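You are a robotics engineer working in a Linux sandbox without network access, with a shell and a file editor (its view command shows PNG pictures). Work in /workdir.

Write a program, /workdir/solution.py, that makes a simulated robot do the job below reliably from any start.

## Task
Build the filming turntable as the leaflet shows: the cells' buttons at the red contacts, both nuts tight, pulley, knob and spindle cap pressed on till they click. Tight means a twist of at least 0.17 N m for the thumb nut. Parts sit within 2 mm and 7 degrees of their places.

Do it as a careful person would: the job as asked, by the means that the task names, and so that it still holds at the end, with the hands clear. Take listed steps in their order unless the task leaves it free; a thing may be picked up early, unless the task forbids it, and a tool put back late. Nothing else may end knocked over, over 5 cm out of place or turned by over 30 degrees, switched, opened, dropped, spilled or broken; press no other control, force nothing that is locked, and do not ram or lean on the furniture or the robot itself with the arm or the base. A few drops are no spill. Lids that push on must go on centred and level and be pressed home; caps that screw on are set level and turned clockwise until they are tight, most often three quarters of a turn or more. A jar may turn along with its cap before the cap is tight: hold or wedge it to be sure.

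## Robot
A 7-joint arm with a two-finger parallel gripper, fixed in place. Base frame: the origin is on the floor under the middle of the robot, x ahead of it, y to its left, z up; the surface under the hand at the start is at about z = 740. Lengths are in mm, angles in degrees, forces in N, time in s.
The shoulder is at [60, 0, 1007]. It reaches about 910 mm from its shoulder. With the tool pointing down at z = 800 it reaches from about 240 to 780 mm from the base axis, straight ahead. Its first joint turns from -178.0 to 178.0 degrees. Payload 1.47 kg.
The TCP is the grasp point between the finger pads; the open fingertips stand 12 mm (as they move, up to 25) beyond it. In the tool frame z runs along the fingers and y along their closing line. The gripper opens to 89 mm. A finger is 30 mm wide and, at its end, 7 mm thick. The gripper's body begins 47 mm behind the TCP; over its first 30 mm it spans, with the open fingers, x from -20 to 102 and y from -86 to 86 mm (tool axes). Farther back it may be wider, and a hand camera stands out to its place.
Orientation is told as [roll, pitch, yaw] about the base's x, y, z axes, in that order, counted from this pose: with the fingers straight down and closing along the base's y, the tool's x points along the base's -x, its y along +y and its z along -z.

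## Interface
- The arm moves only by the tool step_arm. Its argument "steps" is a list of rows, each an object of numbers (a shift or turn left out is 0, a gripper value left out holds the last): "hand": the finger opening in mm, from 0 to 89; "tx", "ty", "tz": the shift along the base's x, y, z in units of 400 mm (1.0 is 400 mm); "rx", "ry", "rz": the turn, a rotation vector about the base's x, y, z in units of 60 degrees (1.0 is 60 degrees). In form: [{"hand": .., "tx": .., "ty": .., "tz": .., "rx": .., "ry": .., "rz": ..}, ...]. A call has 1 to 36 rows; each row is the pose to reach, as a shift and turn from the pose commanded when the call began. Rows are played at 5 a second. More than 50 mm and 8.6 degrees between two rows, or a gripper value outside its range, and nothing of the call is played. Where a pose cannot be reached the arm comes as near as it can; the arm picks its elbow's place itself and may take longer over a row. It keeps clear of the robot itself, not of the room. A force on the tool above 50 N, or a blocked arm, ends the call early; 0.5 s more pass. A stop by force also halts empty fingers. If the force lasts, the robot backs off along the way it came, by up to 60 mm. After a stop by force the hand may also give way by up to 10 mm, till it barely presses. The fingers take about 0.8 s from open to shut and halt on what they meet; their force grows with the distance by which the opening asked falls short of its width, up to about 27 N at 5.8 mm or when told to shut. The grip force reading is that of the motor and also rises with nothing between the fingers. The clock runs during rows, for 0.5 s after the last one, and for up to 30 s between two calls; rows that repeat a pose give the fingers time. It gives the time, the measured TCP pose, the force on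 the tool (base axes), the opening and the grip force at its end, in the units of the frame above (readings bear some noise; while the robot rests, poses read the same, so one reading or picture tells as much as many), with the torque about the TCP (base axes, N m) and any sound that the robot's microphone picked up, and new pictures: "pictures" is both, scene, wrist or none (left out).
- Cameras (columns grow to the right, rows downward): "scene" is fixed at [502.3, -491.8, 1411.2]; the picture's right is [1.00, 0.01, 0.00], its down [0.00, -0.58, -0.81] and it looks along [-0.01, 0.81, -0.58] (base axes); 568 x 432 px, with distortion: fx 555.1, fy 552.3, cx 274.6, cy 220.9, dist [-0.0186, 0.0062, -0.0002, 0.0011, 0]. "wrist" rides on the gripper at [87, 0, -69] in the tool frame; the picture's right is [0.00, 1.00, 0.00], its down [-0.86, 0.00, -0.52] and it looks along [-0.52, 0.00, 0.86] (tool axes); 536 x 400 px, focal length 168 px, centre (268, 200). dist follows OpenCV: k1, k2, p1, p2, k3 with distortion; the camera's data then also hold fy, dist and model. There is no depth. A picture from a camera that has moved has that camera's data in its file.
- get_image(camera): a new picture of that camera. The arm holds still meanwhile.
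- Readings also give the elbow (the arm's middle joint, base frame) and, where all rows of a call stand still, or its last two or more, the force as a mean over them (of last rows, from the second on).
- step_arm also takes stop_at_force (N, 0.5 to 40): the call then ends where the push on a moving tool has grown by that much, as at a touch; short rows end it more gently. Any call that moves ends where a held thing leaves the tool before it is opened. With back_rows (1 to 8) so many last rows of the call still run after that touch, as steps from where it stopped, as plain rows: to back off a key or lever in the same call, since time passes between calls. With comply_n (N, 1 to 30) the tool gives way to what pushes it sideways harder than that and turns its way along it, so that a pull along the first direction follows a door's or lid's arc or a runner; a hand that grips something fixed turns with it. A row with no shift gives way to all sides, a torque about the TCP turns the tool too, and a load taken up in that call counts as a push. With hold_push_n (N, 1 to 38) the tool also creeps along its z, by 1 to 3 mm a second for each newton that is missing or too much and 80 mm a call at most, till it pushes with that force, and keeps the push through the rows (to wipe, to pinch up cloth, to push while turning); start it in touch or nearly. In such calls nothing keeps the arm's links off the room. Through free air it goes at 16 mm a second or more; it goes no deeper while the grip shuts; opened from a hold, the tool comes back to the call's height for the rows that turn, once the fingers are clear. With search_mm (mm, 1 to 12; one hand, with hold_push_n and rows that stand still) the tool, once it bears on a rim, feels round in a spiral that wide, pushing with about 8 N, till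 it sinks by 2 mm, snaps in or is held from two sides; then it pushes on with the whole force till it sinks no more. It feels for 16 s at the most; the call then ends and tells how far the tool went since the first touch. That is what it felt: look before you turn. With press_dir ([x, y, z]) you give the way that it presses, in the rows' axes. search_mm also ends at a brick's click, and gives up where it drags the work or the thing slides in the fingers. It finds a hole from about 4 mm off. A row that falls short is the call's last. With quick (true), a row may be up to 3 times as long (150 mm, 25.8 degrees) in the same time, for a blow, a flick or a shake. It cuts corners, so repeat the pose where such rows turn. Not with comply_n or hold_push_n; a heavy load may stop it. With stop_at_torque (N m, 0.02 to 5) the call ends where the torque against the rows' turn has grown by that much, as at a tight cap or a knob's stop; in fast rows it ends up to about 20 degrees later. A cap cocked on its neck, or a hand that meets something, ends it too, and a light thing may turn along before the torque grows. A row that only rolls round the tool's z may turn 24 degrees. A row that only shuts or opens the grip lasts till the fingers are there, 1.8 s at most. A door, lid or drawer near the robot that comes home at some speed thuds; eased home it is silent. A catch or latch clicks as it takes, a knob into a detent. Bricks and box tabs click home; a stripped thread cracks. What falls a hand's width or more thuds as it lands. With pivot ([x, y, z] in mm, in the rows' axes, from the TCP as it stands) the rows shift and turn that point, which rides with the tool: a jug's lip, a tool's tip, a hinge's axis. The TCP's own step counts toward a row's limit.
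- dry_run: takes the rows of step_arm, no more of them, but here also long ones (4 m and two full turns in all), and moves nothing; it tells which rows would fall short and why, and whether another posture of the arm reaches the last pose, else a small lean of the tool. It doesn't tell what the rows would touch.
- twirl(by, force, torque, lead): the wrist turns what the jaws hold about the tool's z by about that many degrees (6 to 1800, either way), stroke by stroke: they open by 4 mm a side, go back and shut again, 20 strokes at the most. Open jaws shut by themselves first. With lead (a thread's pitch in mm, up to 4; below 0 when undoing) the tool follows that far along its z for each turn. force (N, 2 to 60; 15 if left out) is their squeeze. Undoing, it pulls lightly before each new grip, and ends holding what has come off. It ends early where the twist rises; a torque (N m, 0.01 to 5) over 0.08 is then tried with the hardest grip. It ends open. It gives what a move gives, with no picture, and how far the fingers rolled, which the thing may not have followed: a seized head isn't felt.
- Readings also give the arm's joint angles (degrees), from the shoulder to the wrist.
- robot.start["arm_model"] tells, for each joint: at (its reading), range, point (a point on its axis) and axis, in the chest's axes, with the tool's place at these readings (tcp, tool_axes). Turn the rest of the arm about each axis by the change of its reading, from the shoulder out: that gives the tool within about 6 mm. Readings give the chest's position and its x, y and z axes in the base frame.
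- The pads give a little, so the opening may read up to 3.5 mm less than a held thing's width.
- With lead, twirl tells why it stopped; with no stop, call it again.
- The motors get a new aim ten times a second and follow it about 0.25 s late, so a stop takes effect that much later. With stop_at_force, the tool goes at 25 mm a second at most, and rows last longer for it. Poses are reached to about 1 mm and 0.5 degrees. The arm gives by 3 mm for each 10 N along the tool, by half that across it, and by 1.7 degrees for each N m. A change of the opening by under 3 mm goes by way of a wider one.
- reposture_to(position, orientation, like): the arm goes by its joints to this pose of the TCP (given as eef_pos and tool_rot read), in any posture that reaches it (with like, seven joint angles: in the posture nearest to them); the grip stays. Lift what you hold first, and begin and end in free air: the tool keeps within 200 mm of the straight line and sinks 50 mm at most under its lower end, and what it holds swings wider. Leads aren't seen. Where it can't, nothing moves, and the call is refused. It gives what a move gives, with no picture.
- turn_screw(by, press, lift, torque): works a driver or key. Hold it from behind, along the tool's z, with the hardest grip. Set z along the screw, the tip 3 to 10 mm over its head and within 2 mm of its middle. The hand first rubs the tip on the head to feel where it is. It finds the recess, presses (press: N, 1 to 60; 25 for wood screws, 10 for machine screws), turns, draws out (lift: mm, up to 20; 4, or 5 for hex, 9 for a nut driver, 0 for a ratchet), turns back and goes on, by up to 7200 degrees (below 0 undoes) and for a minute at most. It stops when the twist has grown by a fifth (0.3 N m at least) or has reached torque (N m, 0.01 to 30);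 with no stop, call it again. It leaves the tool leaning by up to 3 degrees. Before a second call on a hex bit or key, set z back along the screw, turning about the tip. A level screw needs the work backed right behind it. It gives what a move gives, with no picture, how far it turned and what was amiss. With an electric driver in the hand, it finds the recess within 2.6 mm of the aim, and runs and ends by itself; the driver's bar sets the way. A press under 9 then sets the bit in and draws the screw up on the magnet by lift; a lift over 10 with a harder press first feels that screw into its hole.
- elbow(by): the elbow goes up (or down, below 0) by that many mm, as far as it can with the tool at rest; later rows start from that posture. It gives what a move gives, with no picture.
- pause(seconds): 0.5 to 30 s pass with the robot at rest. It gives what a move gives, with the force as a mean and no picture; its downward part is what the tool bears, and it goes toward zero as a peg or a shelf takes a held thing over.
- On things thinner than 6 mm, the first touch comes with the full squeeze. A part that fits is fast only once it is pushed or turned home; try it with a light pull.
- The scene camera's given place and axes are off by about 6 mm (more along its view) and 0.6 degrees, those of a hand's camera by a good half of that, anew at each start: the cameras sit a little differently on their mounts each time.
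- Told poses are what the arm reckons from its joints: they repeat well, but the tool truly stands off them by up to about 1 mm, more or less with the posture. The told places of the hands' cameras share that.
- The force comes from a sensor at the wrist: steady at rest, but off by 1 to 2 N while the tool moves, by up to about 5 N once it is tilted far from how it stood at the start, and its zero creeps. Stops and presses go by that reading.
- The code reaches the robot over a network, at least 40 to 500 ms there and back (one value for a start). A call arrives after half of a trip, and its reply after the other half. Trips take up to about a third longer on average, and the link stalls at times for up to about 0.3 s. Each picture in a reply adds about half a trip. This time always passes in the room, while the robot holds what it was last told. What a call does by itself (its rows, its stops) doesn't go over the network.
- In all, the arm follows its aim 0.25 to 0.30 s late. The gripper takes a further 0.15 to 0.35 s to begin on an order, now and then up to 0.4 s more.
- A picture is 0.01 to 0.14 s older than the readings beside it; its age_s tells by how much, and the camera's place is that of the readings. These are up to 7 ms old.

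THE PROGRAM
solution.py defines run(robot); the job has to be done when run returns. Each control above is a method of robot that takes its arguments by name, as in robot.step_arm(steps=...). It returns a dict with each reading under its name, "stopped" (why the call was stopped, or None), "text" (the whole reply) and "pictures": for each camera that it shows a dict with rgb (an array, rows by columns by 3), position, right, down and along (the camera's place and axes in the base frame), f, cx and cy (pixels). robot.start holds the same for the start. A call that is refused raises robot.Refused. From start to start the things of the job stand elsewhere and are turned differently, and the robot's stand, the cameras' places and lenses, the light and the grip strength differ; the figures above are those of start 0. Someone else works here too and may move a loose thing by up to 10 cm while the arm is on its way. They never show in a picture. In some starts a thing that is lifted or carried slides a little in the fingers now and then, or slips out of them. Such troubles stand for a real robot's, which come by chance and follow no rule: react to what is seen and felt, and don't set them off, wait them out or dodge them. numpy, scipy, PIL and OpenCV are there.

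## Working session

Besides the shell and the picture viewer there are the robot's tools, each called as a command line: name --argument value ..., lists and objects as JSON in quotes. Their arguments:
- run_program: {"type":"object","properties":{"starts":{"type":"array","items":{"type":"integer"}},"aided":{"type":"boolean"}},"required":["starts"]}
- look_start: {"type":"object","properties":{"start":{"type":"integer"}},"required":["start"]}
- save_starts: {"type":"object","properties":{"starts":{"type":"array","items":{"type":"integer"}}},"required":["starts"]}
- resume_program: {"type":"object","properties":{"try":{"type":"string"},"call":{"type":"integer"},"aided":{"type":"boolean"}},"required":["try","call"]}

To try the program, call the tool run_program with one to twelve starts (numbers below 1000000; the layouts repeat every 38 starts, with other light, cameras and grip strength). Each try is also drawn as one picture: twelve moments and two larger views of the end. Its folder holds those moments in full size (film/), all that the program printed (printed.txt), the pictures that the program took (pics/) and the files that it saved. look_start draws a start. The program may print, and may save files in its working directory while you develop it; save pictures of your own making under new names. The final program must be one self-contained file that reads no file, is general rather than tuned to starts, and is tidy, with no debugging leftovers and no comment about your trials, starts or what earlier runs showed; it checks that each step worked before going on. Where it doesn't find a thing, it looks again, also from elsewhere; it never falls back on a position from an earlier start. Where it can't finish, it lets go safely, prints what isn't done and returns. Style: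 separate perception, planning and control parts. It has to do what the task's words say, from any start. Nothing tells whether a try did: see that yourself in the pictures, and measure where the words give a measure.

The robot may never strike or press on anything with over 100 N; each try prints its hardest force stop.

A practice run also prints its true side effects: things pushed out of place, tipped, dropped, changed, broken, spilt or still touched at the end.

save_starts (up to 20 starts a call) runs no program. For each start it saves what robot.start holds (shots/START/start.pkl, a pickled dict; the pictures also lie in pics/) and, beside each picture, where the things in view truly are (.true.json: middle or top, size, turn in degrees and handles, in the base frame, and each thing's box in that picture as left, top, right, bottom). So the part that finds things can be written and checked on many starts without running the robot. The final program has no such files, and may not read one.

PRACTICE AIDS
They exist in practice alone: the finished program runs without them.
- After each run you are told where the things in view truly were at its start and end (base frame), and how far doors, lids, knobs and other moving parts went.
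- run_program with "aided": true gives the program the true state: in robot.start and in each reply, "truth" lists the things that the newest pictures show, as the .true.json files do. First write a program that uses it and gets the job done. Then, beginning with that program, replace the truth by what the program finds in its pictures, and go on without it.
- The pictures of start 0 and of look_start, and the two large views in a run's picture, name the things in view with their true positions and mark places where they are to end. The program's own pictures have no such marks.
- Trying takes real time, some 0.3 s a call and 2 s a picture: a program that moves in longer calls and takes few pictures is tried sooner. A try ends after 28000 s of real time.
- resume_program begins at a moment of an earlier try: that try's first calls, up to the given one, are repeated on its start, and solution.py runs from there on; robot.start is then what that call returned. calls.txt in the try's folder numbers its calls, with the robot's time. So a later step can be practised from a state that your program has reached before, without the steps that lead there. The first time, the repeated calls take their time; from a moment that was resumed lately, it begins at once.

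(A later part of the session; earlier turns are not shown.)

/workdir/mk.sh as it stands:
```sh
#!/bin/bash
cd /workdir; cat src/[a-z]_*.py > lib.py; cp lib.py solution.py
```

resume_program --try "027_start180" --call 239 --aided true

```text
start 180: the program ran to its end; ended at 722 s after 4 calls; force stops 0; side effects: tt motor is still touched; picture: runs/028_start180/film.png
truly, at the start (base frame, mm): turntable base middle [475.0, 439.0, 773.0], turned -47.0 degrees; small motor middle [225.0, 484.0, 752.0], turned 52.0 degrees; idler wheel middle [140.0, 614.0, 747.0], turned -172.0 degrees; thrust bearing middle [290.0, 449.0, 744.0], turned 147.0 degrees; drive wheel middle [139.0, 478.0, 748.0], turned -129.0 degrees; steel ball middle [557.0, 115.0, 748.0], turned -112.0 degrees; steel ball middle [384.0, 196.0, 748.0], turned 107.0 degrees; steel ball middle [476.0, 193.0, 748.0], turned 28.0 degrees; steel ball middle [457.0, 103.0, 748.0], turned -89.0 degrees; cell cover middle [677.0, 290.0, 759.0], turned -42.0 degrees; control board middle [351.0, 363.0, 751.0], turned 139.0 degrees; turntable platter middle [268.0, 664.0, 747.0], turned 45.0 degrees; walnut riser middle [346.0, 569.0, 757.0], turned 46.0 degrees; drive pulley middle [229.0, 350.0, 746.0], turned -109.0 degrees; teal cell middle [573.0, 237.0, 757.0], turned -42.0 degrees; teal cell middle [636.0, 181.0, 757.0], turned -42.0 degrees
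truly, at the end (base frame, mm): turntable base middle [475.0, 439.0, 773.0], turned -48.0 degrees; small motor middle [482.0, 431.0, 792.0], turned 129.0 degrees; thrust bearing middle [439.0, 478.0, 762.0], turned 145.0 degrees; steel ball middle [557.0, 115.0, 748.0], turned -112.0 degrees; steel ball middle [384.0, 196.0, 748.0], turned 107.0 degrees; steel ball middle [476.0, 193.0, 748.0], turned 28.0 degrees; steel ball middle [457.0, 103.0, 748.0], turned -89.0 degrees; cell cover middle [549.0, 408.0, 777.0], turned -48.0 degrees; control board middle [501.0, 354.0, 769.0], turned -48.0 degrees; walnut riser middle [346.0, 569.0, 757.0], turned 46.0 degrees; drive pulley middle [229.0, 350.0, 746.0], turned -109.0 degrees; teal cell middle [539.0, 398.0, 763.0], turned -48.0 degrees; thumb nut middle [580.0, 375.0, 785.0], turned -54.0 degrees; thumb nut middle [520.0, 440.0, 785.0], turned -114.0 degrees; speed knob middle [319.0, 306.0, 748.0], turned 39.0 degrees; spindle cap middle [191.0, 412.0, 746.0], turned 138.0 degrees
```

```bash
cd /workdir; export OMP_NUM_THREADS=1 OPENBLAS_NUM_THREADS=1; ./mk.sh; cut -c1-200 runs/028_start180/log.txt; ls runs/028_start180/pics; python - <<'E'
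import cv2,glob,numpy as np
W=sorted(glob.glob('runs/028_start180/pics/*wrist.png'))
a=[cv2.resize(cv2.imread(p)[170:330,190:350],None,fx=3.5,fy=3.5,interpolation=cv2.INTER_CUBIC) for p in (W[0],W[-1])]
cv2.imwrite('tmp/o.png',cv2.convertScaleAbs(np.hstack(a),alpha=1.5))
E
```

```text
     714.2 P0 [475.7 437.7 823.7] w 24.8 27.5 F [ 0.1  0.9 -0.4] T [-0.13  0.02  0.02] 
     717.7  [475.7 437.4 811.9] w 24.8 27.7 F [0.6 0.4 0. ] T [-0.07  0.11  0.01] 
     718.8 P1 [475.7 437.4 811.9] w 24.8 28.4 F [0.6 0.5 0.3] T [-0.09  0.1   0.01] 
[([482.0, 431.0, 792.0], 0), ([549.0, 408.0, 777.0], 0)]
     720.4  [475.7 437.5 811.9] w 24.8 27.7 F [0.6 0.3 0.3] T [-0.08  0.11  0.01] stopped in row 3: the force on the tool changed by as much as was aske
     721.5 P2 [475.8 437.5 811.9] w 24.8 27.9 F [0.6 0.5 0.3] T [-0.11  0.11  0.01] 
[([482.0, 431.0, 792.0], 0), ([549.0, 408.0, 777.0], 0)]
283_wrist.json
283_wrist.png
285_scene.json
285_scene.png
285_wrist.json
285_wrist.png
287_scene.json
287_scene.png
287_wrist.json
287_wrist.png
```

View /workdir/tmp/o.png

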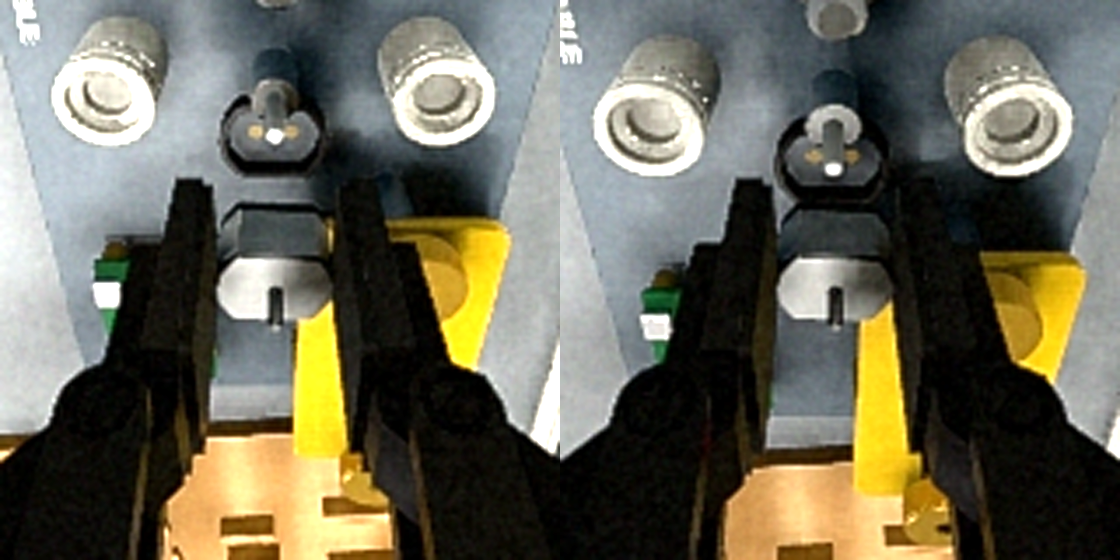

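```bash
cd /workdir; ls; wc -l src/*.py; cat src/a_head.py src/b_solid.py
```

```text
ba.py
ctl0.py
dev.py
exp.py
geo.py
lib.py
log.txt
mk.sh
pics
runs
shots
solution.py
src
start0
tmp
   106 src/a_head.py
     8 src/a_zdev.py
    77 src/b_solid.py
   224 src/c_kit.py
   463 src/d_see.py
    67 src/e_reach.py
   293 src/f_plan.py
   107 src/g_arm.py
   704 src/h_job.py
  2049 total
"""Builds the filming turntable from its kit, in the leaflet's order.

The file has five parts: the drawings of the kit and of the hand, perception (edge models matched to the hand
camera's pictures), planning (grips, reach, clearance, paths), control (moves, touches, presses) and the job.
Lengths are in mm, angles in degrees, forces in N; poses are 4 x 4 matrices.
"""
import functools
import itertools
import re
from dataclasses import dataclass

import cv2
import numpy as np
from scipy import ndimage
from scipy.optimize import least_squares
from scipy.spatial.transform import Rotation


class Trouble(Exception):
    """A step did not work out; the message says what was seen or felt."""


# ======================================================================================================================
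# Geometry
# ======================================================================================================================

X, Y, Z = np.eye(3)


def frame(rotation=None, position=(0, 0, 0)):
    pose = np.eye(4)
    pose[:3, 3] = position
    if rotation is not None:
        pose[:3, :3] = rotation
    return pose


def shift(x=0.0, y=0.0, z=0.0):
    return frame(None, (x, y, z))


def turn(vector):
    """The pose that turns about the origin by a rotation vector in degrees."""
    return frame(Rotation.from_rotvec(np.asarray(vector, float), degrees=True).as_matrix())


def upright(x, y, z, yaw=0.0):
    return shift(x, y, z) @ turn(Z * yaw)


def moved(poses, by):
    poses = poses.copy()
    poses[..., :3, 3] += by
    return poses


def apply(pose, points):
    return np.asarray(points, float) @ pose[:3, :3].T + pose[:3, 3]


def inverse(poses):
    return np.linalg.inv(poses)


def turn_between(start, end):
    return Rotation.from_matrix(end[:3, :3] @ start[:3, :3].T).as_rotvec(degrees=True)


def norm(vector):
    return np.linalg.norm(vector, axis=-1)


def unit(vector):
    return vector / np.maximum(norm(vector), 1e-9)[..., None]


def wrap(angle):
    return (angle + 180.0) % 360.0 - 180.0


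def heading(vector):
    return np.degrees(np.arctan2(vector[..., 1], vector[..., 0]))


def direction(angle):
    angle = np.radians(angle)
    return np.stack([np.cos(angle), np.sin(angle), np.zeros_like(angle)], -1)


def yaw_of(pose):
    return heading(pose[:3, 0])


def tilt_of(pose):
    """How far a thing's z axis is from pointing straight up."""
    return np.degrees(np.arccos(np.clip(pose[..., 2, 2], -1, 1)))


def lean_of(tool):
    """How far the fingers are from pointing straight down."""
    return 180 - tilt_of(tool)


def apart(a, b):
    """The level distance between two poses."""
    return norm(a[:2, 3] - b[:2, 3])


# ======================================================================================================================
# Drawings: convex solids and their edges
# ======================================================================================================================

@dataclass
class Solid:
    """A convex body: its bounding planes (normal, offset) and samples of its edges.

    An edge sample holds its point, its tangent and the normals of the two faces that meet there.
    A solid without planes is a mere marking."""
    planes: np.ndarray
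    edges: np.ndarray

    def placed(self, pose):
        normals = self.planes[:, :3] @ pose[:3, :3].T
        edges = self.edges @ pose[:3, :3].T
        edges[:, 0] += pose[:3, 3]
        return Solid(np.column_stack([normals, self.planes[:, 3] + normals @ pose[:3, 3]]), edges)

    def pierce(self, starts, ways, grow=0.0):
        """Where the lines start + t * way enter and leave the solid, as two arrays of t."""
        room = self.planes[:, 3] + grow - starts @ self.planes[:, :3].T
        speed = ways @ self.planes[:, :3].T
        t = room / np.where(np.abs(speed) < 1e-9, 1e-9, speed)
        return np.where(speed <= -1e-9, t, -np.inf).max(-1), np.where(speed > -1e-9, t, np.inf).min(-1)


def prism(corners, low, high, spacing=2.0):
    """An upright solid over a convex outline, given anticlockwise."""
    corners = np.column_stack([corners, np.zeros(len(corners))])
    sides = np.roll(corners, -1, 0) - corners
    tangents, lengths = unit(sides), norm(sides)
    normals = np.cross(tangents, Z)
    count = max(8, round(lengths.sum() / spacing))
    along = (np.arange(count) + 0.5) * lengths.sum() / count
    side = np.searchsorted(np.cumsum(lengths), along)
    rim = corners[side] + tangents[side] * (along - np.cumsum(lengths)[side] + lengths[side])[:, None]
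    up = np.tile(Z, (count, 1))
    if low == high:
        return Solid(np.zeros((0, 4)), np.stack([rim + Z * high, tangents[side], up, 0 * up], 1))
    edges = [np.stack([rim + Z * z, tangents[side], normals[side], up * way], 1) for z, way in ((low, -1), (high, 1))]
    for z in np.arange(low + spacing / 2, high, spacing):
        edges.append(np.stack([corners + Z * z, np.tile(Z, (len(corners), 1)), np.roll(normals, 1, 0), normals], 1))
    planes = np.vstack([np.column_stack([normals, (normals * corners).sum(1)]), [0, 0, 1, high], [0, 0, -1, -low]])
    return Solid(planes, np.concatenate(edges))


def disc(radius, low, high, x=0.0, y=0.0, flats=np.inf, spacing=2.0):
    """An upright cylinder, with two flats if these are nearer to its axis than the radius."""
    count = 16 if radius < 7 else 32
    corners = direction((np.arange(count) + 0.5) * 360 / count)[:, :2] * radius * (1 + 3.3 / count ** 2)
    corners[:, 0] = np.clip(corners[:, 0], -flats, flats)
    return prism(corners + (x, y), low, high, spacing)


def ring(radius, z, x=0.0, y=0.0, flats=np.inf):
    """The rim of a hole or of a round marking."""
    return disc(radius, z, z, x, y, flats)


def block(length, width, low, high, x=0.0, y=0.0, corner=0.0, spacing=2.0):
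    angles = (np.arange(4)[:, None] * 90 + (np.linspace(0, 90, 5) if corner else [45])).ravel()
    signs = np.repeat([(1, 1), (-1, 1), (-1, -1), (1, -1)], len(angles) // 4, 0)
    corners = signs * (length / 2 - corner, width / 2 - corner) + corner * direction(angles)[:, :2]
    return prism(corners + (x, y), low, high, spacing)


def hidden(solids, eye, points):
    """Which of the points lie behind one of the solids, seen from the eye."""
    behind = np.zeros(len(points), bool)
    for solid in solids:
        if len(solid.planes):
            enter, leave = solid.pierce(eye, points - eye, -0.3)
            behind |= (enter < leave) & (enter < 1) & (leave > 0)
    return behind
```

```bash
cd /workdir; cat src/c_kit.py
```

```text
# ======================================================================================================================
# Drawings: the kit and the hand
# ======================================================================================================================

# Colours as (hue, hue tolerance, saturation at which they count in full); a hue of None is any grey.
GREY, GLINT, SLATE = (None, 0, 0.45), (None, 0, 0.6), (None, 0, 0.8)
RED, ORANGE, WALNUT, WOOD = (3, 12, 0.4), (28, 12, 0.4), (30, 12, 0.3), (38, 12, 0.3)
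BRASS, YELLOW, GREEN = (47, 17, 0.22), (53, 12, 0.5), (135, 25, 0.2)
TEAL, BLUE = (182, 18, 0.3), (215, 20, 0.2)


@dataclass(eq=False)
class Kind:
    """The drawing of one kind of thing. Its frame stands in the middle of its underside, z up."""
    name: str
    solids: list
    paint: list                      # (colour, points that show it)
    symmetry: int = 0                # the turn after which it looks the same; 0 for a round thing
    rests: tuple = (0.0,)            # heights over the table at which it is looked for
    least: float = 0.33              # the lowest score at which it is believed

    def __post_init__(self):
        self.edges = np.concatenate([solid.edges for solid in self.solids])
        self.radius = norm(self.edges[:, 0, :2]).max()
        self.height = self.edges[:, 0, 2].max()

    def outline(self, eye):
        """Points and tangents of the creases and contours that an eye at this place sees."""
        points, tangents, first, second = self.edges.transpose(1, 0, 2)
        faces = ((eye - points) * first).sum(1) > 0, ((eye - points) * second).sum(1) > 0
        shown = (faces[0] != faces[1]) | (faces[0] & ((first * second).sum(1) < 0.8))
        shown[shown] = ~hidden(self.solids, eye, points[shown])
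        return points[shown], tangents[shown]


class Sphere(Kind):
    def outline(self, eye):
        middle = Z * self.radius
        sight = unit(eye - middle)
        side = unit(np.cross(sight, (1.0, 0.1, 0.0)))
        spokes = direction(np.arange(24) * 15.0) @ np.array([side, np.cross(sight, side), sight])
        return middle + self.radius * spokes, np.cross(sight, spokes)


def dots(radius, z, x=0.0, y=0.0, count=12):
    return radius * direction(np.arange(count) * 360 / count) + (x, y, z)


def patch(length, width, z, x=0.0, y=0.0):
    grid = np.stack(np.meshgrid(np.linspace(-0.5, 0.5, 5), np.linspace(-0.5, 0.5, 3), 0), -1).reshape(-1, 3)
    return grid * (length, width, 0) + (x, y, z)


PLATE = 10.0                         # height of the base plate's top
SPINDLE, IDLER_PIN, POCKET, BOARD_SEAT = (-53.0, 0.0), (-10.6, 0.0), (9.65, 0.0), (80.0, -38.0)
CUPS = [(SPINDLE[0] + a * 38.9, b * 38.9) for a in (-1, 1) for b in (-1, 1)]
STUDS = [(30.0, 34.7), (118.0, 34.7)]
BAYS = [(74.0, 20.1), (74.0, 49.4)]
STANDOFFS = [(BOARD_SEAT[0] + a * 24, BOARD_SEAT[1] + b * 13) for a, b in ((-1, 1), (1, -1), (-1, -1), (1, 1))]
ALONG_X = shift(0, 0, 9) @ turn(Y * 90)

BASE = Kind('base', [block(259, 143.5, 0, PLATE - 0.3, corner=7, spacing=6)] + [solid.placed(shift(z=PLATE)) for solid in (
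    [disc(9, 0, 8, *SPINDLE), disc(3.8, 8, 56, *SPINDLE), disc(6, 0, 17, *IDLER_PIN), disc(2.3, 17, 32.5, *IDLER_PIN),
     disc(15.3, 0, 5, *POCKET, flats=12.5), ring(13.1, 5, *POCKET, flats=10.2)]
    + [solid for at in CUPS for solid in (disc(11.7, 0, 24.3, *at), ring(8.65, 24.3, *at))]
    + [solid for at in STUDS for solid in (disc(5.6, 0, 25, *at), disc(2.6, 25, 37, *at))]
    + [disc(3.75, 0, 7.7, *at) for at in STANDOFFS] + [disc(1.3, 7.7, 14.6, *at) for at in STANDOFFS[:2]]
    + [block(1.8, 12, 0, 17.4, x, y) for x in (39.6, 108.3) for _, y in BAYS]
    + [block(6, 3, 0, 13, x, y + side) for x in (50, 98) for _, y in BAYS for side in (-10.8, 10.8)])],
    [(SLATE, patch(200, 110, PLATE))], 360)

TRAY = Kind('tray', [block(170, 200, 0, 8, spacing=4)] + [block(5.5, 26, 8, 17, x, 10) for x in (-15, 15)]
            + [block(8, 43, 8, 17, x, 68.5, spacing=8) for x in (-28, 28)]
            + [block(20, 2, 8, 13, x, y) for x in (-60, -24, 24, 60) for y in (-51, -29)]
            + [solid for x in (-60, -20, 20, 60) for solid in (disc(8.3, 8, 15, x, -80), ring(5.8, 15, x, -80))],
            [(WOOD, np.vstack([patch(150, 10, 8, y=-14), patch(150, 4, 8, y=-94)]))], 360)

LEAFLET_LEAN = turn(X * 62)
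LEAFLET = Kind('leaflet', [block(420, 300, -2, 0, y=150, spacing=8).placed(LEAFLET_LEAN)],
               [(GREY, patch(20, 4, 0, y=-8))], 180)

# Things of other work that stand beside the tray.
BYSTANDERS = (Kind('box of bits', [block(66, 42, 0, 19.5)], [(RED, patch(58, 36, 19.5))], 180, least=0.5),
              Kind('torch box', [block(97, 32, 0, 24.5)], [(BLUE, patch(90, 27, 24.5))], 180, least=0.5),
              Kind('wax tin', [disc(23, 0, 19.5)], [(GREEN, dots(18, 19.5))], least=0.5))

CELL = Kind('cell', [solid.placed(ALONG_X) for solid in (disc(9, -32.3, 30.7), disc(9.05, 17, 26.7), disc(3, 30.7, 32.5))],
            [(TEAL, patch(40, 6, 17.8, x=-8)), (GREY, patch(4, 6, 17.8, x=21.5))], 360, (8.0, 0.0))
COVER = Kind('cover', [block(106, 54, 0, 4, corner=6), ring(3.2, 4, -44), ring(3.2, 4, 44)],
             [(YELLOW, patch(70, 42, 4))], 180, (17.0, 0.0))
NUT = Kind('thumb nut', [disc(7, 0, 4), disc(12.5, 4, 12), ring(3.4, 12)], [(BRASS, dots(8.5, 12))], least=0.3)
BEARING = Kind('thrust bearing', [disc(14, 0, 9), ring(4.5, 9)], [(GREY, dots(9.5, 9))], least=0.55)
BOARD = Kind('control board',
             [block(58, 36, 0, 1.8, corner=2), ring(1.9, 1.8, -24, 13), ring(1.9, 1.8, 24, -13),
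              block(17, 17, 1.8, 11.5), disc(2.9, 11.5, 22), disc(3.1, 1.8, 9, -18, 1),
              block(10.5, 10.5, 1.8, 3.3, 18.6, 7), block(10.4, 8, 1.8, 5.7, -18.5, -13.5)],
             [(GREEN, np.vstack([patch(30, 3, 1.8, 0, 14), patch(20, 2, 1.8, 8, -15)])), (BLUE, dots(1.2, 9, -18, 1)),
              (GREY, np.vstack([dots(6, 11.5), dots(2.5, 3.3, 18.6, 7)]))], 360, (0.0, 8.0))
MOTOR_FLAT = 9.3
MOTOR = Kind('motor', [prism(12.5 * direction(np.ravel(np.linspace(43, 137, 5) + [[0], [180]]))[:, :2], 0, 15.3),
                       block(2, 2, 15.3, 25, spacing=3)], [(GREY, dots(6, 15.3))], 180, least=0.38)
KNOB = Kind('knob', [disc(10.8, 0, 15)], [(RED, dots(6, 15))])
PULLEY = Kind('pulley', [disc(6, 0, 12)], [(BRASS, dots(2.5, 12))])
DRIVE = Kind('drive wheel', [disc(28, 0, 8), ring(25, 8), disc(12, 8, 17), ring(4.5, 17)],
             [(BLUE, np.vstack([dots(20, 8), dots(8, 17)]))])
IDLER = Kind('idler wheel', [disc(14, 0, 9), ring(11.4, 9), disc(7, 9, 14), ring(3, 14)],
             [(ORANGE, np.vstack([dots(9.3, 9), dots(5, 14)]))])
BALL = Sphere('ball', [disc(5.5, 0, 16), disc(8, 4, 12)], [(GLINT, dots(1, 12))], 0, (0.0, 8.0, 13.0), 0.22)
PLATTER = Kind('platter', [disc(70, 0, 4, spacing=4), disc(17, 4, 15), ring(4.5, 15)],
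               [(GREY, np.vstack([dots(45, 4), dots(10, 15)]))])
CAP = Kind('spindle cap', [disc(9, 0, 12)], [(GREY, dots(4.5, 12))], least=0.53)
RISER = Kind('riser', [disc(27, 0, 34)], [(WALNUT, dots(17, 34))])

KIT = {CELL: 2, COVER: 1, NUT: 2, BEARING: 1, BOARD: 1, MOTOR: 1, KNOB: 1, PULLEY: 1, DRIVE: 1, IDLER: 1, BALL: 4,
       PLATTER: 1, CAP: 1, RISER: 1}

# Squat parts may come to lie any way up when they fall. Some show which is their underside only by a bore.
TUMBLING = (NUT, MOTOR, IDLER, KNOB, PULLEY, CAP, RISER)
BORES = {kind: Kind('bore', [ring(radius, 0).placed(turn(X * 180))], kind.paint)
         for kind, radius in ((KNOB, 3.2), (PULLEY, 1.5), (CAP, 4.2), (RISER, 17.5))}

OPEN = 89.0


def fingertip(width):
    """How far the fingertips stand beyond the TCP at this opening."""
    return float(np.interp(width, (4, 15, 30, 50, 70, 80, 89), (24.6, 24.9, 24.5, 22.5, 18.3, 15.4, 12.2)))


def finger_boxes(width):
    """The fingers' blades, ribs, knuckles and links as (low corner, high corner) in the tool frame."""
    tip, pad = fingertip(width), width / 2
    one = [((-15, pad, tip - 38), (15, pad + 6.5, tip)), ((-8, pad, tip - 38), (8, pad + 11.5, tip - 12)),
           ((-16, pad, tip - 54), (16, pad + 20, tip - 38)), ((-17, pad - 4, tip - 72), (17, pad + 36, tip - 52))]
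    return np.array(one + [((a[0], -b[1], a[2]), (b[0], -a[1], b[2])) for a, b in one], float)


def skin(boxes, spacing):
    """Points all over the faces of some boxes."""
    points = []
    for low, high in np.array(boxes, float):
        axes = [np.linspace(a, b, int(np.ceil((b - a) / spacing)) + 1) for a, b in zip(low, high)]
        grid = np.stack(np.meshgrid(*axes), -1).reshape(-1, 3)
        points.append(grid[((grid == low) | (grid == high)).any(1)])
    return np.concatenate(points)


def finger_points(width):
    boxes = finger_boxes(width)
    points = np.concatenate([skin(boxes[[0, 1, 4, 5]], 3.4), skin(boxes[[2, 6]], 5.5)])
    return points[points[:, 2] > fingertip(width) - 44]


def body_points(width):
    """The hand behind its fingers, the camera and the wrist, all drawn a little too large."""
    links = width / 2 + 44
    return np.concatenate([skin([((-20, -links, -80), (20, links, fingertip(width) - 52))], 14),
                           skin([((-24, -55, -85), (107, 55, -44))], 16),
                           skin([((-62, -68, -150), (112, 68, -85)), ((-58, -58, -300), (58, 58, -150))], 35)])


@dataclass
class Hold:
    """Where the pads may close on a kind: a band up its z axis, of that width along the given directions."""
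    low: float
    high: float
    width: float
    yaws: tuple = (0,)
    slide: tuple = (0, -5, 5, -9, 9)  # where along the pads the band may lie
    rolls: tuple = (0,)               # how far the closing line may slope
    least: float = 3.5                # the shortest length of the band that the pads must cover
    pitches: tuple = (0, -8, 8, -16, 16, -24, 24, -32, 32, -40, 40)
    along: tuple = (0,)               # where along its x axis the band may stand


HOLDS = {
    CELL: [Hold(6.5, 11.5, 18, (0, 180), (0, -4, 4), least=3.2, pitches=(0, -4, 4, -8, 8)),
           Hold(6.5, 11.5, 18, (0, 180), (0, -9, 9), least=3.2, pitches=(0, -8, 8, 20), along=(0, -12, 12, -20, 20))],
    COVER: [Hold(0, 4, 54, (0, 180), (0, -10, 10), (0, -4, 4, -7, 7, -10, 10), 2.5),
            Hold(0, 4, 54, (0, 180), (0,), least=2.0, pitches=(0,), along=(0, -10, 10, -20, 20))],
    NUT: [Hold(4, 12, 25)],
    BEARING: [Hold(0, 9, 28)],
    BOARD: [Hold(2, 11.5, 17, (0, 90, 180, 270), (0, -4, 4)),
            Hold(12, 21, 5.8, tuple(range(0, 360, 30)), (0, -6, 6, -9.5, 9.5), least=4.5, pitches=(0, *range(8, 57, 8)))],
    MOTOR: [Hold(0, 15, 24.8), Hold(0, 15, 2 * MOTOR_FLAT, (90,)), Hold(0, 15, 24.8, (-30, -15, 15, 30))],
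    KNOB: [Hold(0, 14, 22)],
    PULLEY: [Hold(0, 12, 12)],
    DRIVE: [Hold(8, 17, 24), Hold(0, 8, 56)],
    IDLER: [Hold(0, 9, 28), Hold(9, 14, 14, least=3)],
    BALL: [Hold(4.5, 11.5, 16, slide=(0, -4, 4, -8, 8, -10.5, 10.5), least=6.4, pitches=(0,)),
           Hold(6, 10, 16, slide=(-9, 9, -11, 11), pitches=(0,))],
    PLATTER: [Hold(4, 15, 34)],
    CAP: [Hold(0, 12, 18)],
    RISER: [Hold(10, 34, 54)],
}


@dataclass(eq=False)
class Seat:
    """Where a kind belongs, in the base's frame, and how far above that it can first touch something."""
    kind: Kind
    pose: np.ndarray
    entry: float


def seats(kind, places, height, entry):
    return [Seat(kind, shift(*at, PLATE + height), entry) for at in places]


# The leaflet's steps, in its order.
STEPS = [seats(CELL, BAYS, 4, 14), seats(COVER, [(74, 34.7)], 25, 12), seats(NUT, STUDS, 29, 8.8),
         seats(BEARING, [SPINDLE], 8, 48.5), seats(BOARD, [BOARD_SEAT], 8, 7), seats(MOTOR, [POCKET], 0, 4.8),
         seats(KNOB, [BOARD_SEAT], 21, 9), seats(PULLEY, [POCKET], 17, 8.5),
         seats(DRIVE, [SPINDLE], 17, 39.5), seats(IDLER, [IDLER_PIN], 17, 15.5), seats(BALL, CUPS, 18, 7),
         seats(PLATTER, [SPINDLE], 33.5, 23), seats(CAP, [SPINDLE], 49, 7.5), seats(RISER, [SPINDLE], 38.5, 23)]
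SEATS = sum(STEPS, [])
SNAPPING = (CELL, KNOB, PULLEY, CAP)
# Parts that would swing in the fingers while they feel for their seats try these shifts one by one instead.
PECKS = {CELL: [X * by for by in (1.3, -1.3, 2.6, -2.6)],
         BOARD: [direction(60.0 * k + turned) * by for by, turned in ((0.9, 0), (1.7, 30)) for k in range(6)]}
BALL_FALL = 4.0                      # the fingers do not fit into a cup, so a ball is let go this far above its seat
NUT_LEAD, NUT_TRAVEL = 1.0, 6.1      # per turn, and from the thread's start to the cover
```

```bash
cd /workdir; cat src/f_plan.py
```

```text
# ======================================================================================================================
# Planning: clearance, grips, viewpoints and paths
# ======================================================================================================================

class Relief:
    """The heights of all things round a place. What is above them can be reached straight from above."""

    def __init__(self, things, floor, middle, half=260.0, cell=1.0):
        self.corner, self.cell = middle[:2] - half, cell
        size = int(2 * half / cell) + 1
        self.heights = np.full((size, size), floor, np.float32)
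        for solid, berth in [(solid, thing.berth) for thing in things for solid in thing.solids()]:
            low = np.clip(self.index(solid.edges[:, 0].min(0) - berth) - 1, 0, size)
            high = np.clip(self.index(solid.edges[:, 0].max(0) + berth) + 2, 0, size)
            if len(solid.planes) and (high > low).all():
                cells = np.stack(np.meshgrid(*map(np.arange, low, high), 0, indexing='ij'), -1)[:, :, 0]
                bottom, top = solid.pierce(cells * cell + np.append(self.corner, 0), Z, berth)
                part = self.heights[low[0]:high[0], low[1]:high[1]]
                part[:] = np.where(bottom < top, np.maximum(part, top), part)
        self.widened = {}

    def index(self, points):
        return np.rint((points[..., :2] - self.corner) / self.cell).astype(int)

    def gap(self, poses, points, margin):
        """For each pose, the least height of its points over anything within the margin of them."""
        if margin not in self.widened:
            steps = np.arange(-int(margin / self.cell), int(margin / self.cell) + 1) * self.cell
            self.widened[margin] = cv2.dilate(self.heights, np.uint8(np.hypot(*np.meshgrid(steps, steps)) <= margin))
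        gaps = [np.zeros(0)]
        for first in range(0, len(poses), 400):
            some = poses[first:first + 400]
            placed = points @ some[:, :3, :3].transpose(0, 2, 1) + some[:, None, :3, 3]
            cells = np.clip(self.index(placed), 0, len(self.heights) - 1)
            gaps.append((placed[..., 2] - self.widened[margin][cells[..., 0], cells[..., 1]]).min(1))
        return np.concatenate(gaps)


def twists(poses):
    """How far the camera is turned from facing away from the shoulder."""
    return np.abs(wrap(heading(poses[..., :3, 0]) - azimuth(poses[..., :3, 3])))


def raised(poses, by):
    return shift(z=by) @ poses


@dataclass
class Grip:
    """A tool pose in a thing's frame, the width held and a cost that grows as the hold gets worse."""
    tool: np.ndarray
    width: float
    cost: float
    rank: int


@functools.cache
def grips(kind):
    """All the ways to hold a kind in which the pads cover enough of it and the fingers touch nothing else of it."""
    own = Relief([Thing(kind, np.eye(4))], -100.0, np.zeros(3), 110.0, 0.5)
    found = []
    for rank, hold in enumerate(HOLDS[kind]):
        band, tip = np.linspace(hold.low, hold.high, 21)[:, None] * Z, fingertip(hold.width)
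        length = hold.high - hold.low
        depths = np.append(np.linspace(hold.least + 0.8, length + 2, 5), length + 4.5)
        tried = []
        for along, yaw, pitch, roll, slide, depth in itertools.product(
                hold.along, hold.yaws, hold.pitches, hold.rolls, hold.slide, depths):
            sunk = depth + hold.width / 2 * np.sin(np.radians(abs(roll)))
            tool = (shift(z=hold.high) @ turn(Z * yaw) @ turn(X * roll) @ turn(Y * pitch) @ FINGERS_DOWN
                    @ shift(-slide, 0, sunk - tip))
            sides = [apply(inverse(tool), band + direction(yaw + 90.0) * side * hold.width / 2) for side in (-1, 1)]
            covered = min(np.mean((np.abs(side[:, 0]) < 13.5) & (side[:, 2] < tip - 0.5)) for side in sides)
            if covered * length >= hold.least:
                cost = (3 * (1 - covered) + 0.15 * max(0, 12 - depth) + abs(pitch) / 8 + abs(roll) / 3 + abs(slide) / 10
                        + 3 * rank)
                tried.append(Grip(shift(along) @ tool, hold.width, cost + abs(along) / 10, rank))
        clear = own.gap(np.array([grip.tool for grip in tried]), finger_points(hold.width + 4.5), 0.5) > 0.9
        found += [grip for grip, fine in zip(tried, clear) if fine]
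    return found


@functools.cache
def own_turns(kind, any_yaw=False):
    """The turns that bring a kind onto itself; or all that keep it level."""
    yaws = range(0, 360, 15 if any_yaw else kind.symmetry or 15)
    rolls = {CELL: range(-24, 25, 8 if any_yaw else 2), BALL: (0, -7, 7)}.get(kind, [0])
    pitches = range(-48, 49, 8) if kind is BALL else [0]
    middle = shift(z=kind.height / 2)
    return np.array([middle @ turn(Z * yaw) @ turn(X * roll) @ turn(Y * pitch) @ inverse(middle)
                     for roll, pitch, yaw in itertools.product(rolls, pitches, yaws)])


@functools.cache
def hand_points(width, spare):
    return np.concatenate([finger_points(width), finger_points(width + spare)]), body_points(width + spare)


def hand_costs(tools, widths, relief, spare):
    """What it costs to have the fingers at these poses, shut and open by the spare width; inf where they can't be."""
    costs = np.where(reachable(tools) & reachable(raised(tools, 25.0)), lean_of(tools) / 12 + twists(tools) / 200, np.inf)
    for width in np.unique(widths):
        fingers, body = hand_points(width, spare)
        for points, margin, above, penalty in ((fingers, 1.0, 0.9, np.inf), (body, 8.0, 4.0, np.inf),
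                                               (fingers, 2.3, 0.9, 2.5), (fingers, 4.5, 0.9, 1.0), (fingers, 1.0, 1.9, 0.8)):
            some = np.flatnonzero(np.isfinite(costs) & (widths == width))
            costs[some[relief.gap(tools[some], points, margin) < above]] += penalty
    return costs


def best_tools(pose, turns, options, relief, spare, sweep=0):
    """For each grip, the cheapest tool pose that holds a thing so at this pose or a turn of it, and its cost.

    With a sweep, the hand must be able to go on clockwise through that many of the turns."""
    tools = pose @ turns[None] @ np.array([grip.tool for grip in options])[:, None]
    widths = np.repeat([grip.width for grip in options], len(turns))
    costs = hand_costs(tools.reshape(-1, 4, 4), widths, relief, spare).reshape(len(options), -1)
    costs = np.max([np.roll(costs, k, 1) for k in range(sweep + 1)], 0)
    return tools[np.arange(len(options)), costs.argmin(1)], costs.min(1)


PICK_SPARE, RELEASE_SPARE = 8.0, 4.5
LEAST_STROKE = 75                    # the shortest stroke in which a nut is screwed on


@dataclass
class Transfer:
    """The tool's pose in a thing's frame, the width held and how the thing is turned in its goal's frame."""
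    tool: np.ndarray
    width: float
    turn: np.ndarray
    cost: float


def plan_transfer(thing, goal, others, table, exact=True):
    """The best grip that suits both where a thing lies and its goal, or None.

    An exact transfer ends at a seat; any other leaves the thing level, turned any way."""
    kind = thing.kind
    if kind in TUMBLING and tilt_of(thing.pose) > FALLEN:
        return None if exact else plan_righting(thing, goal, others, table)
    here, there = Relief(others, table, thing.position), Relief(others, table, goal[:3, 3])
    options = sorted((grip for grip in grips(kind) if not (exact and kind in (BOARD, CELL) and grip.rank)),
                     key=lambda grip: grip.cost)
    sweep = LEAST_STROKE // 15 if exact and kind is NUT else 0
    best, put_turns = None, own_turns(kind, not exact)
    for first in range(0, len(options), 40):
        some = options[first:first + 40]
        if best and best.cost < some[0].cost + 1:
            break
        takes, costs = best_tools(thing.pose, own_turns(kind), some, here, PICK_SPARE)
        for grip, take, cost in zip(some, takes, costs + [grip.cost for grip in some]):
            if cost < (best.cost if best else np.inf):
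                (put,), (more,) = best_tools(goal, put_turns, [grip], there, RELEASE_SPARE, sweep)
                if cost + more < (best.cost if best else np.inf):
                    tool = inverse(thing.pose) @ take
                    best = Transfer(tool, grip.width, inverse(goal) @ put @ inverse(tool), cost + more)
    return best


def leaning_costs(tools, width, relief, spare):
    """The hand's costs where it may lean so far that the wrist's housing comes near the things."""
    costs = hand_costs(tools, np.full(len(tools), width), relief, spare)
    housings = moved(np.tile(np.eye(4), (len(tools), 1, 1)), wrist_of(tools)[0])
    return np.where(relief.gap(housings, patch(110, 110, -60), 20.0) > 5, costs, np.inf)


def plan_righting(thing, spot, others, table):
    """A transfer that turns a fallen thing about the fingers' closing line, or None.

    It ends at a spot, so nearly upright that it stands when it is let go, or else ready for a next such turn."""
    kind, top = thing.kind, thing.pose[:3, 2]
    hold = HOLDS[kind][0]
    middle = apply(thing.pose, Z * (hold.low + hold.high) / 2)
    bearings = heading(top) + np.arange(0, 360, 180 if top[2] > -0.95 else 30)
    ways = np.array(list(itertools.product(bearings, range(-56, 57, 8), (0, -5, 5, -9, 9, -12, 12), (0.5, 2.5, 4.5, 7))))
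    takes = np.array([upright(*middle, bearing) @ turn(Y * pitch) @ FINGERS_DOWN @ shift(slide, 0, depth - fingertip(hold.width))
                      for bearing, pitch, slide, depth in ways])
    costs = leaning_costs(takes, hold.width, Relief(others, table, middle, 340.0), PICK_SPARE)
    costs += np.abs(ways[:, 2]) / 6 + 8 / (ways[:, 3] + 0.5)
    tools, costs = inverse(thing.pose) @ takes[np.isfinite(costs)], costs[np.isfinite(costs)]
    there, plans = Relief(others, table, spot[:3, 3], 340.0), []
    for lean, fall in itertools.product(range(-32, 57, 8), (0, 3, 7) if len(tools) else ()):
        goals = laid(kind, pose_of(0.0, azimuth(spot[:3, 3]), 0.0, lean) @ inverse(tools), spot[:3, 3] + Z * fall)
        tilts = tilt_of(goals)
        outcomes = np.select([tilts < 30, np.abs(tilts - 90) < 20, tilts > 165], [tilts / 4, 20 + np.abs(tilts - 90) / 2, 50], np.inf)
        some = np.flatnonzero(np.isfinite(outcomes))
        totals = costs[some] + outcomes[some] + fall / 1.5 + leaning_costs(goals[some] @ tools[some], hold.width, there, RELEASE_SPARE)
        plans += [Transfer(tools[k], hold.width, inverse(spot) @ goals[k], total) for k, total in zip(some, totals) if total < np.inf]
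    return min(plans, key=lambda plan: plan.cost, default=None)


def plan_put(load, width, spots, things, table):
    """The pose of a held thing at the first of some spots where the hand can set it down, or None."""
    for spot in spots:
        tools, costs = best_tools(raised(spot, 6), own_turns(load.kind, True), [Grip(inverse(load.pose), width, 0, 0)],
                                  Relief(things, table, spot[:3, 3]), RELEASE_SPARE)
        if np.isfinite(costs[0]):
            return raised(tools[0] @ load.pose, -6)
    return None


def screwed(tool, axis, angle):
    """The tool's pose after a clockwise turn about the plumb line through a point."""
    return shift(*axis) @ turn(Z * -angle) @ shift(*-axis) @ tool


def plan_stroke(tool, axis, width, things, table):
    """The angles, from where the hand now holds a nut, between which it has room to turn it."""
    angles = np.arange(-165, 166, 15)
    tools = np.array([screwed(tool, axis, angle) for angle in angles])
    free = np.isfinite(hand_costs(tools, np.full(len(tools), width), Relief(things, table, axis), RELEASE_SPARE))
    free &= np.abs(stance(tool)[5] - angles) < TWIST_LIMIT - 10
    runs = ndimage.label(free | ((angles >= 0) & (angles <= LEAST_STROKE)))[0]
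    angles = angles[runs == runs[len(angles) // 2]]
    return max(angles[0], angles[-1] - 165), angles[-1]


HOOK_WIDTH = 78.0


def plan_hook(cover, others, table):
    """A tool pose with the open fingers' corners behind the cover's far edge and the way to draw it in, or None."""
    away = cover.pose[:3, 1] * np.sign(cover.pose[:3, 1] @ direction(azimuth(cover.position)))
    tools = []
    for lean, gap in itertools.product(range(8, 57, 4), (4, 6)):
        corner = cover.position + away * (27 + gap + 6 * np.tan(np.radians(lean))) - Z * 2
        tools.append(shift(*corner) @ turn(Z * heading(away)) @ turn(Y * (180 - lean)) @ turn(Z * 180)
                     @ shift(15, 0, -fingertip(HOOK_WIDTH)))
    tools = np.array(tools)
    costs = hand_costs(tools, np.full(len(tools), HOOK_WIDTH), Relief(others + [cover], table, cover.position), 0.0)
    return (tools[costs.argmin()], -away) if np.isfinite(costs.min()) else None


def free_spots(kind, things, ground, table, near):
    """Poses on the bare table and in easy reach where a kind can wait, the best first."""
    relief = Relief(things, table, ground.mean(0), 600.0, 3.0)
    room = ndimage.distance_transform_edt(relief.heights < table + 1) * relief.cell - kind.radius
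    hull = cv2.convexHull(ground[:, :2].astype(np.float32))
    spots = []
    for distance, bearing in itertools.product(range(330, 640, 15), np.arange(-50, 50, 2.0) + azimuth(ground.mean(0))):
        point = pose_of(distance, bearing, table)[:3, 3]
        if cv2.pointPolygonTest(hull, tuple(point[:2]), True) > kind.radius / 2 + 10:
            spare = room[tuple(np.clip(relief.index(point), 0, len(room) - 1))]
            if spare > 8:
                spots.append((norm(point - near) / 30 - min(spare, 40), shift(*point)))
    return [pose for _, pose in sorted(spots, key=lambda spot: spot[0])]


def within_reach(pose):
    """The pose, drawn toward the shoulder or pushed away from it as far as need be."""
    inward = -direction(azimuth(pose[:3, 3]))
    tries = (moved(pose, inward * by * way) for by in range(0, 150, 3) for way in (1, -1))
    return next((each for each in tries if reachable(each)), pose)


def safe_height(poses, things, table, width, load):
    """The height of the TCP at which hand and load clear all things, small unknown ones too, at all these poses."""
    poses = np.array(poses)
    relief = Relief(things, table + 20, poses[:, :3, 3].mean(0), apart(poses[0], poses[-1]) / 2 + 450, 3.0)
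    points = np.concatenate([finger_points(width)[::3], body_points(width), load])
    return (poses[:, 2, 3] + 11 - relief.gap(poses, points, 10.0)).max()


def route(start, end, things, table, width, load):
    """Poses from start to end: straight up, across above all things and straight down, with a rest at each corner."""
    height = max(safe_height([start] + blend(start, end, 8.0, 4.0), things, table, width, load), min(start[2, 3], end[2, 3]))
    first, last = (within_reach(raised(pose, max(0.0, height - pose[2, 3]))) for pose in (start, end))
    up = line(start, first, 20.0) + [first] if first[2, 3] > start[2, 3] + 1 else []
    down = [last] * 2 + line(last, end, 15.0) if last[2, 3] > end[2, 3] + 1 else [end]
    return up + [within_reach(pose) for pose in blend(first, last, 24.0 if len(load) else 42.0)] + down


def viewpoint(target, things, table, camera, start, height, aside):
    """A free tool pose, not far from the start, from which the camera looks down on the target."""
    relief = Relief(things, table + 22, target, 400.0, 3.0)
    bearing = azimuth(target)
    poses, costs = [], []
    for lean, twist, up, back in itertools.product((0, 12, 24, 36), range(-120, 121, 30), (0, 25, 55, 90), (0, 35, 70, 110)):
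        tool = pose_of(0.0, bearing, 0.0, lean, 0.0, twist)
        eye = target - direction(bearing) * back + direction(bearing + 90) * aside + Z * (height + up)
        tool = moved(tool, eye - (tool @ camera)[:3, 3])
        x, y, z = apply(inverse(tool @ camera), target)
        if abs(x) < 0.9 * z and -0.7 * z < y < 0.05 * z:
            poses.append(tool)
            costs.append(up / 25 + back / 25 + lean / 30 + abs(twist - stance(start)[5]) / 150)
    poses = np.array(poses)
    fine = reachable(poses) & (relief.gap(poses, np.concatenate([finger_points(OPEN), body_points(OPEN)]), 9.0) > 8)
    if not fine.any():
        raise Trouble('there is no room to look at a place')
    return poses[np.argmin(np.where(fine, costs, np.inf))]
```

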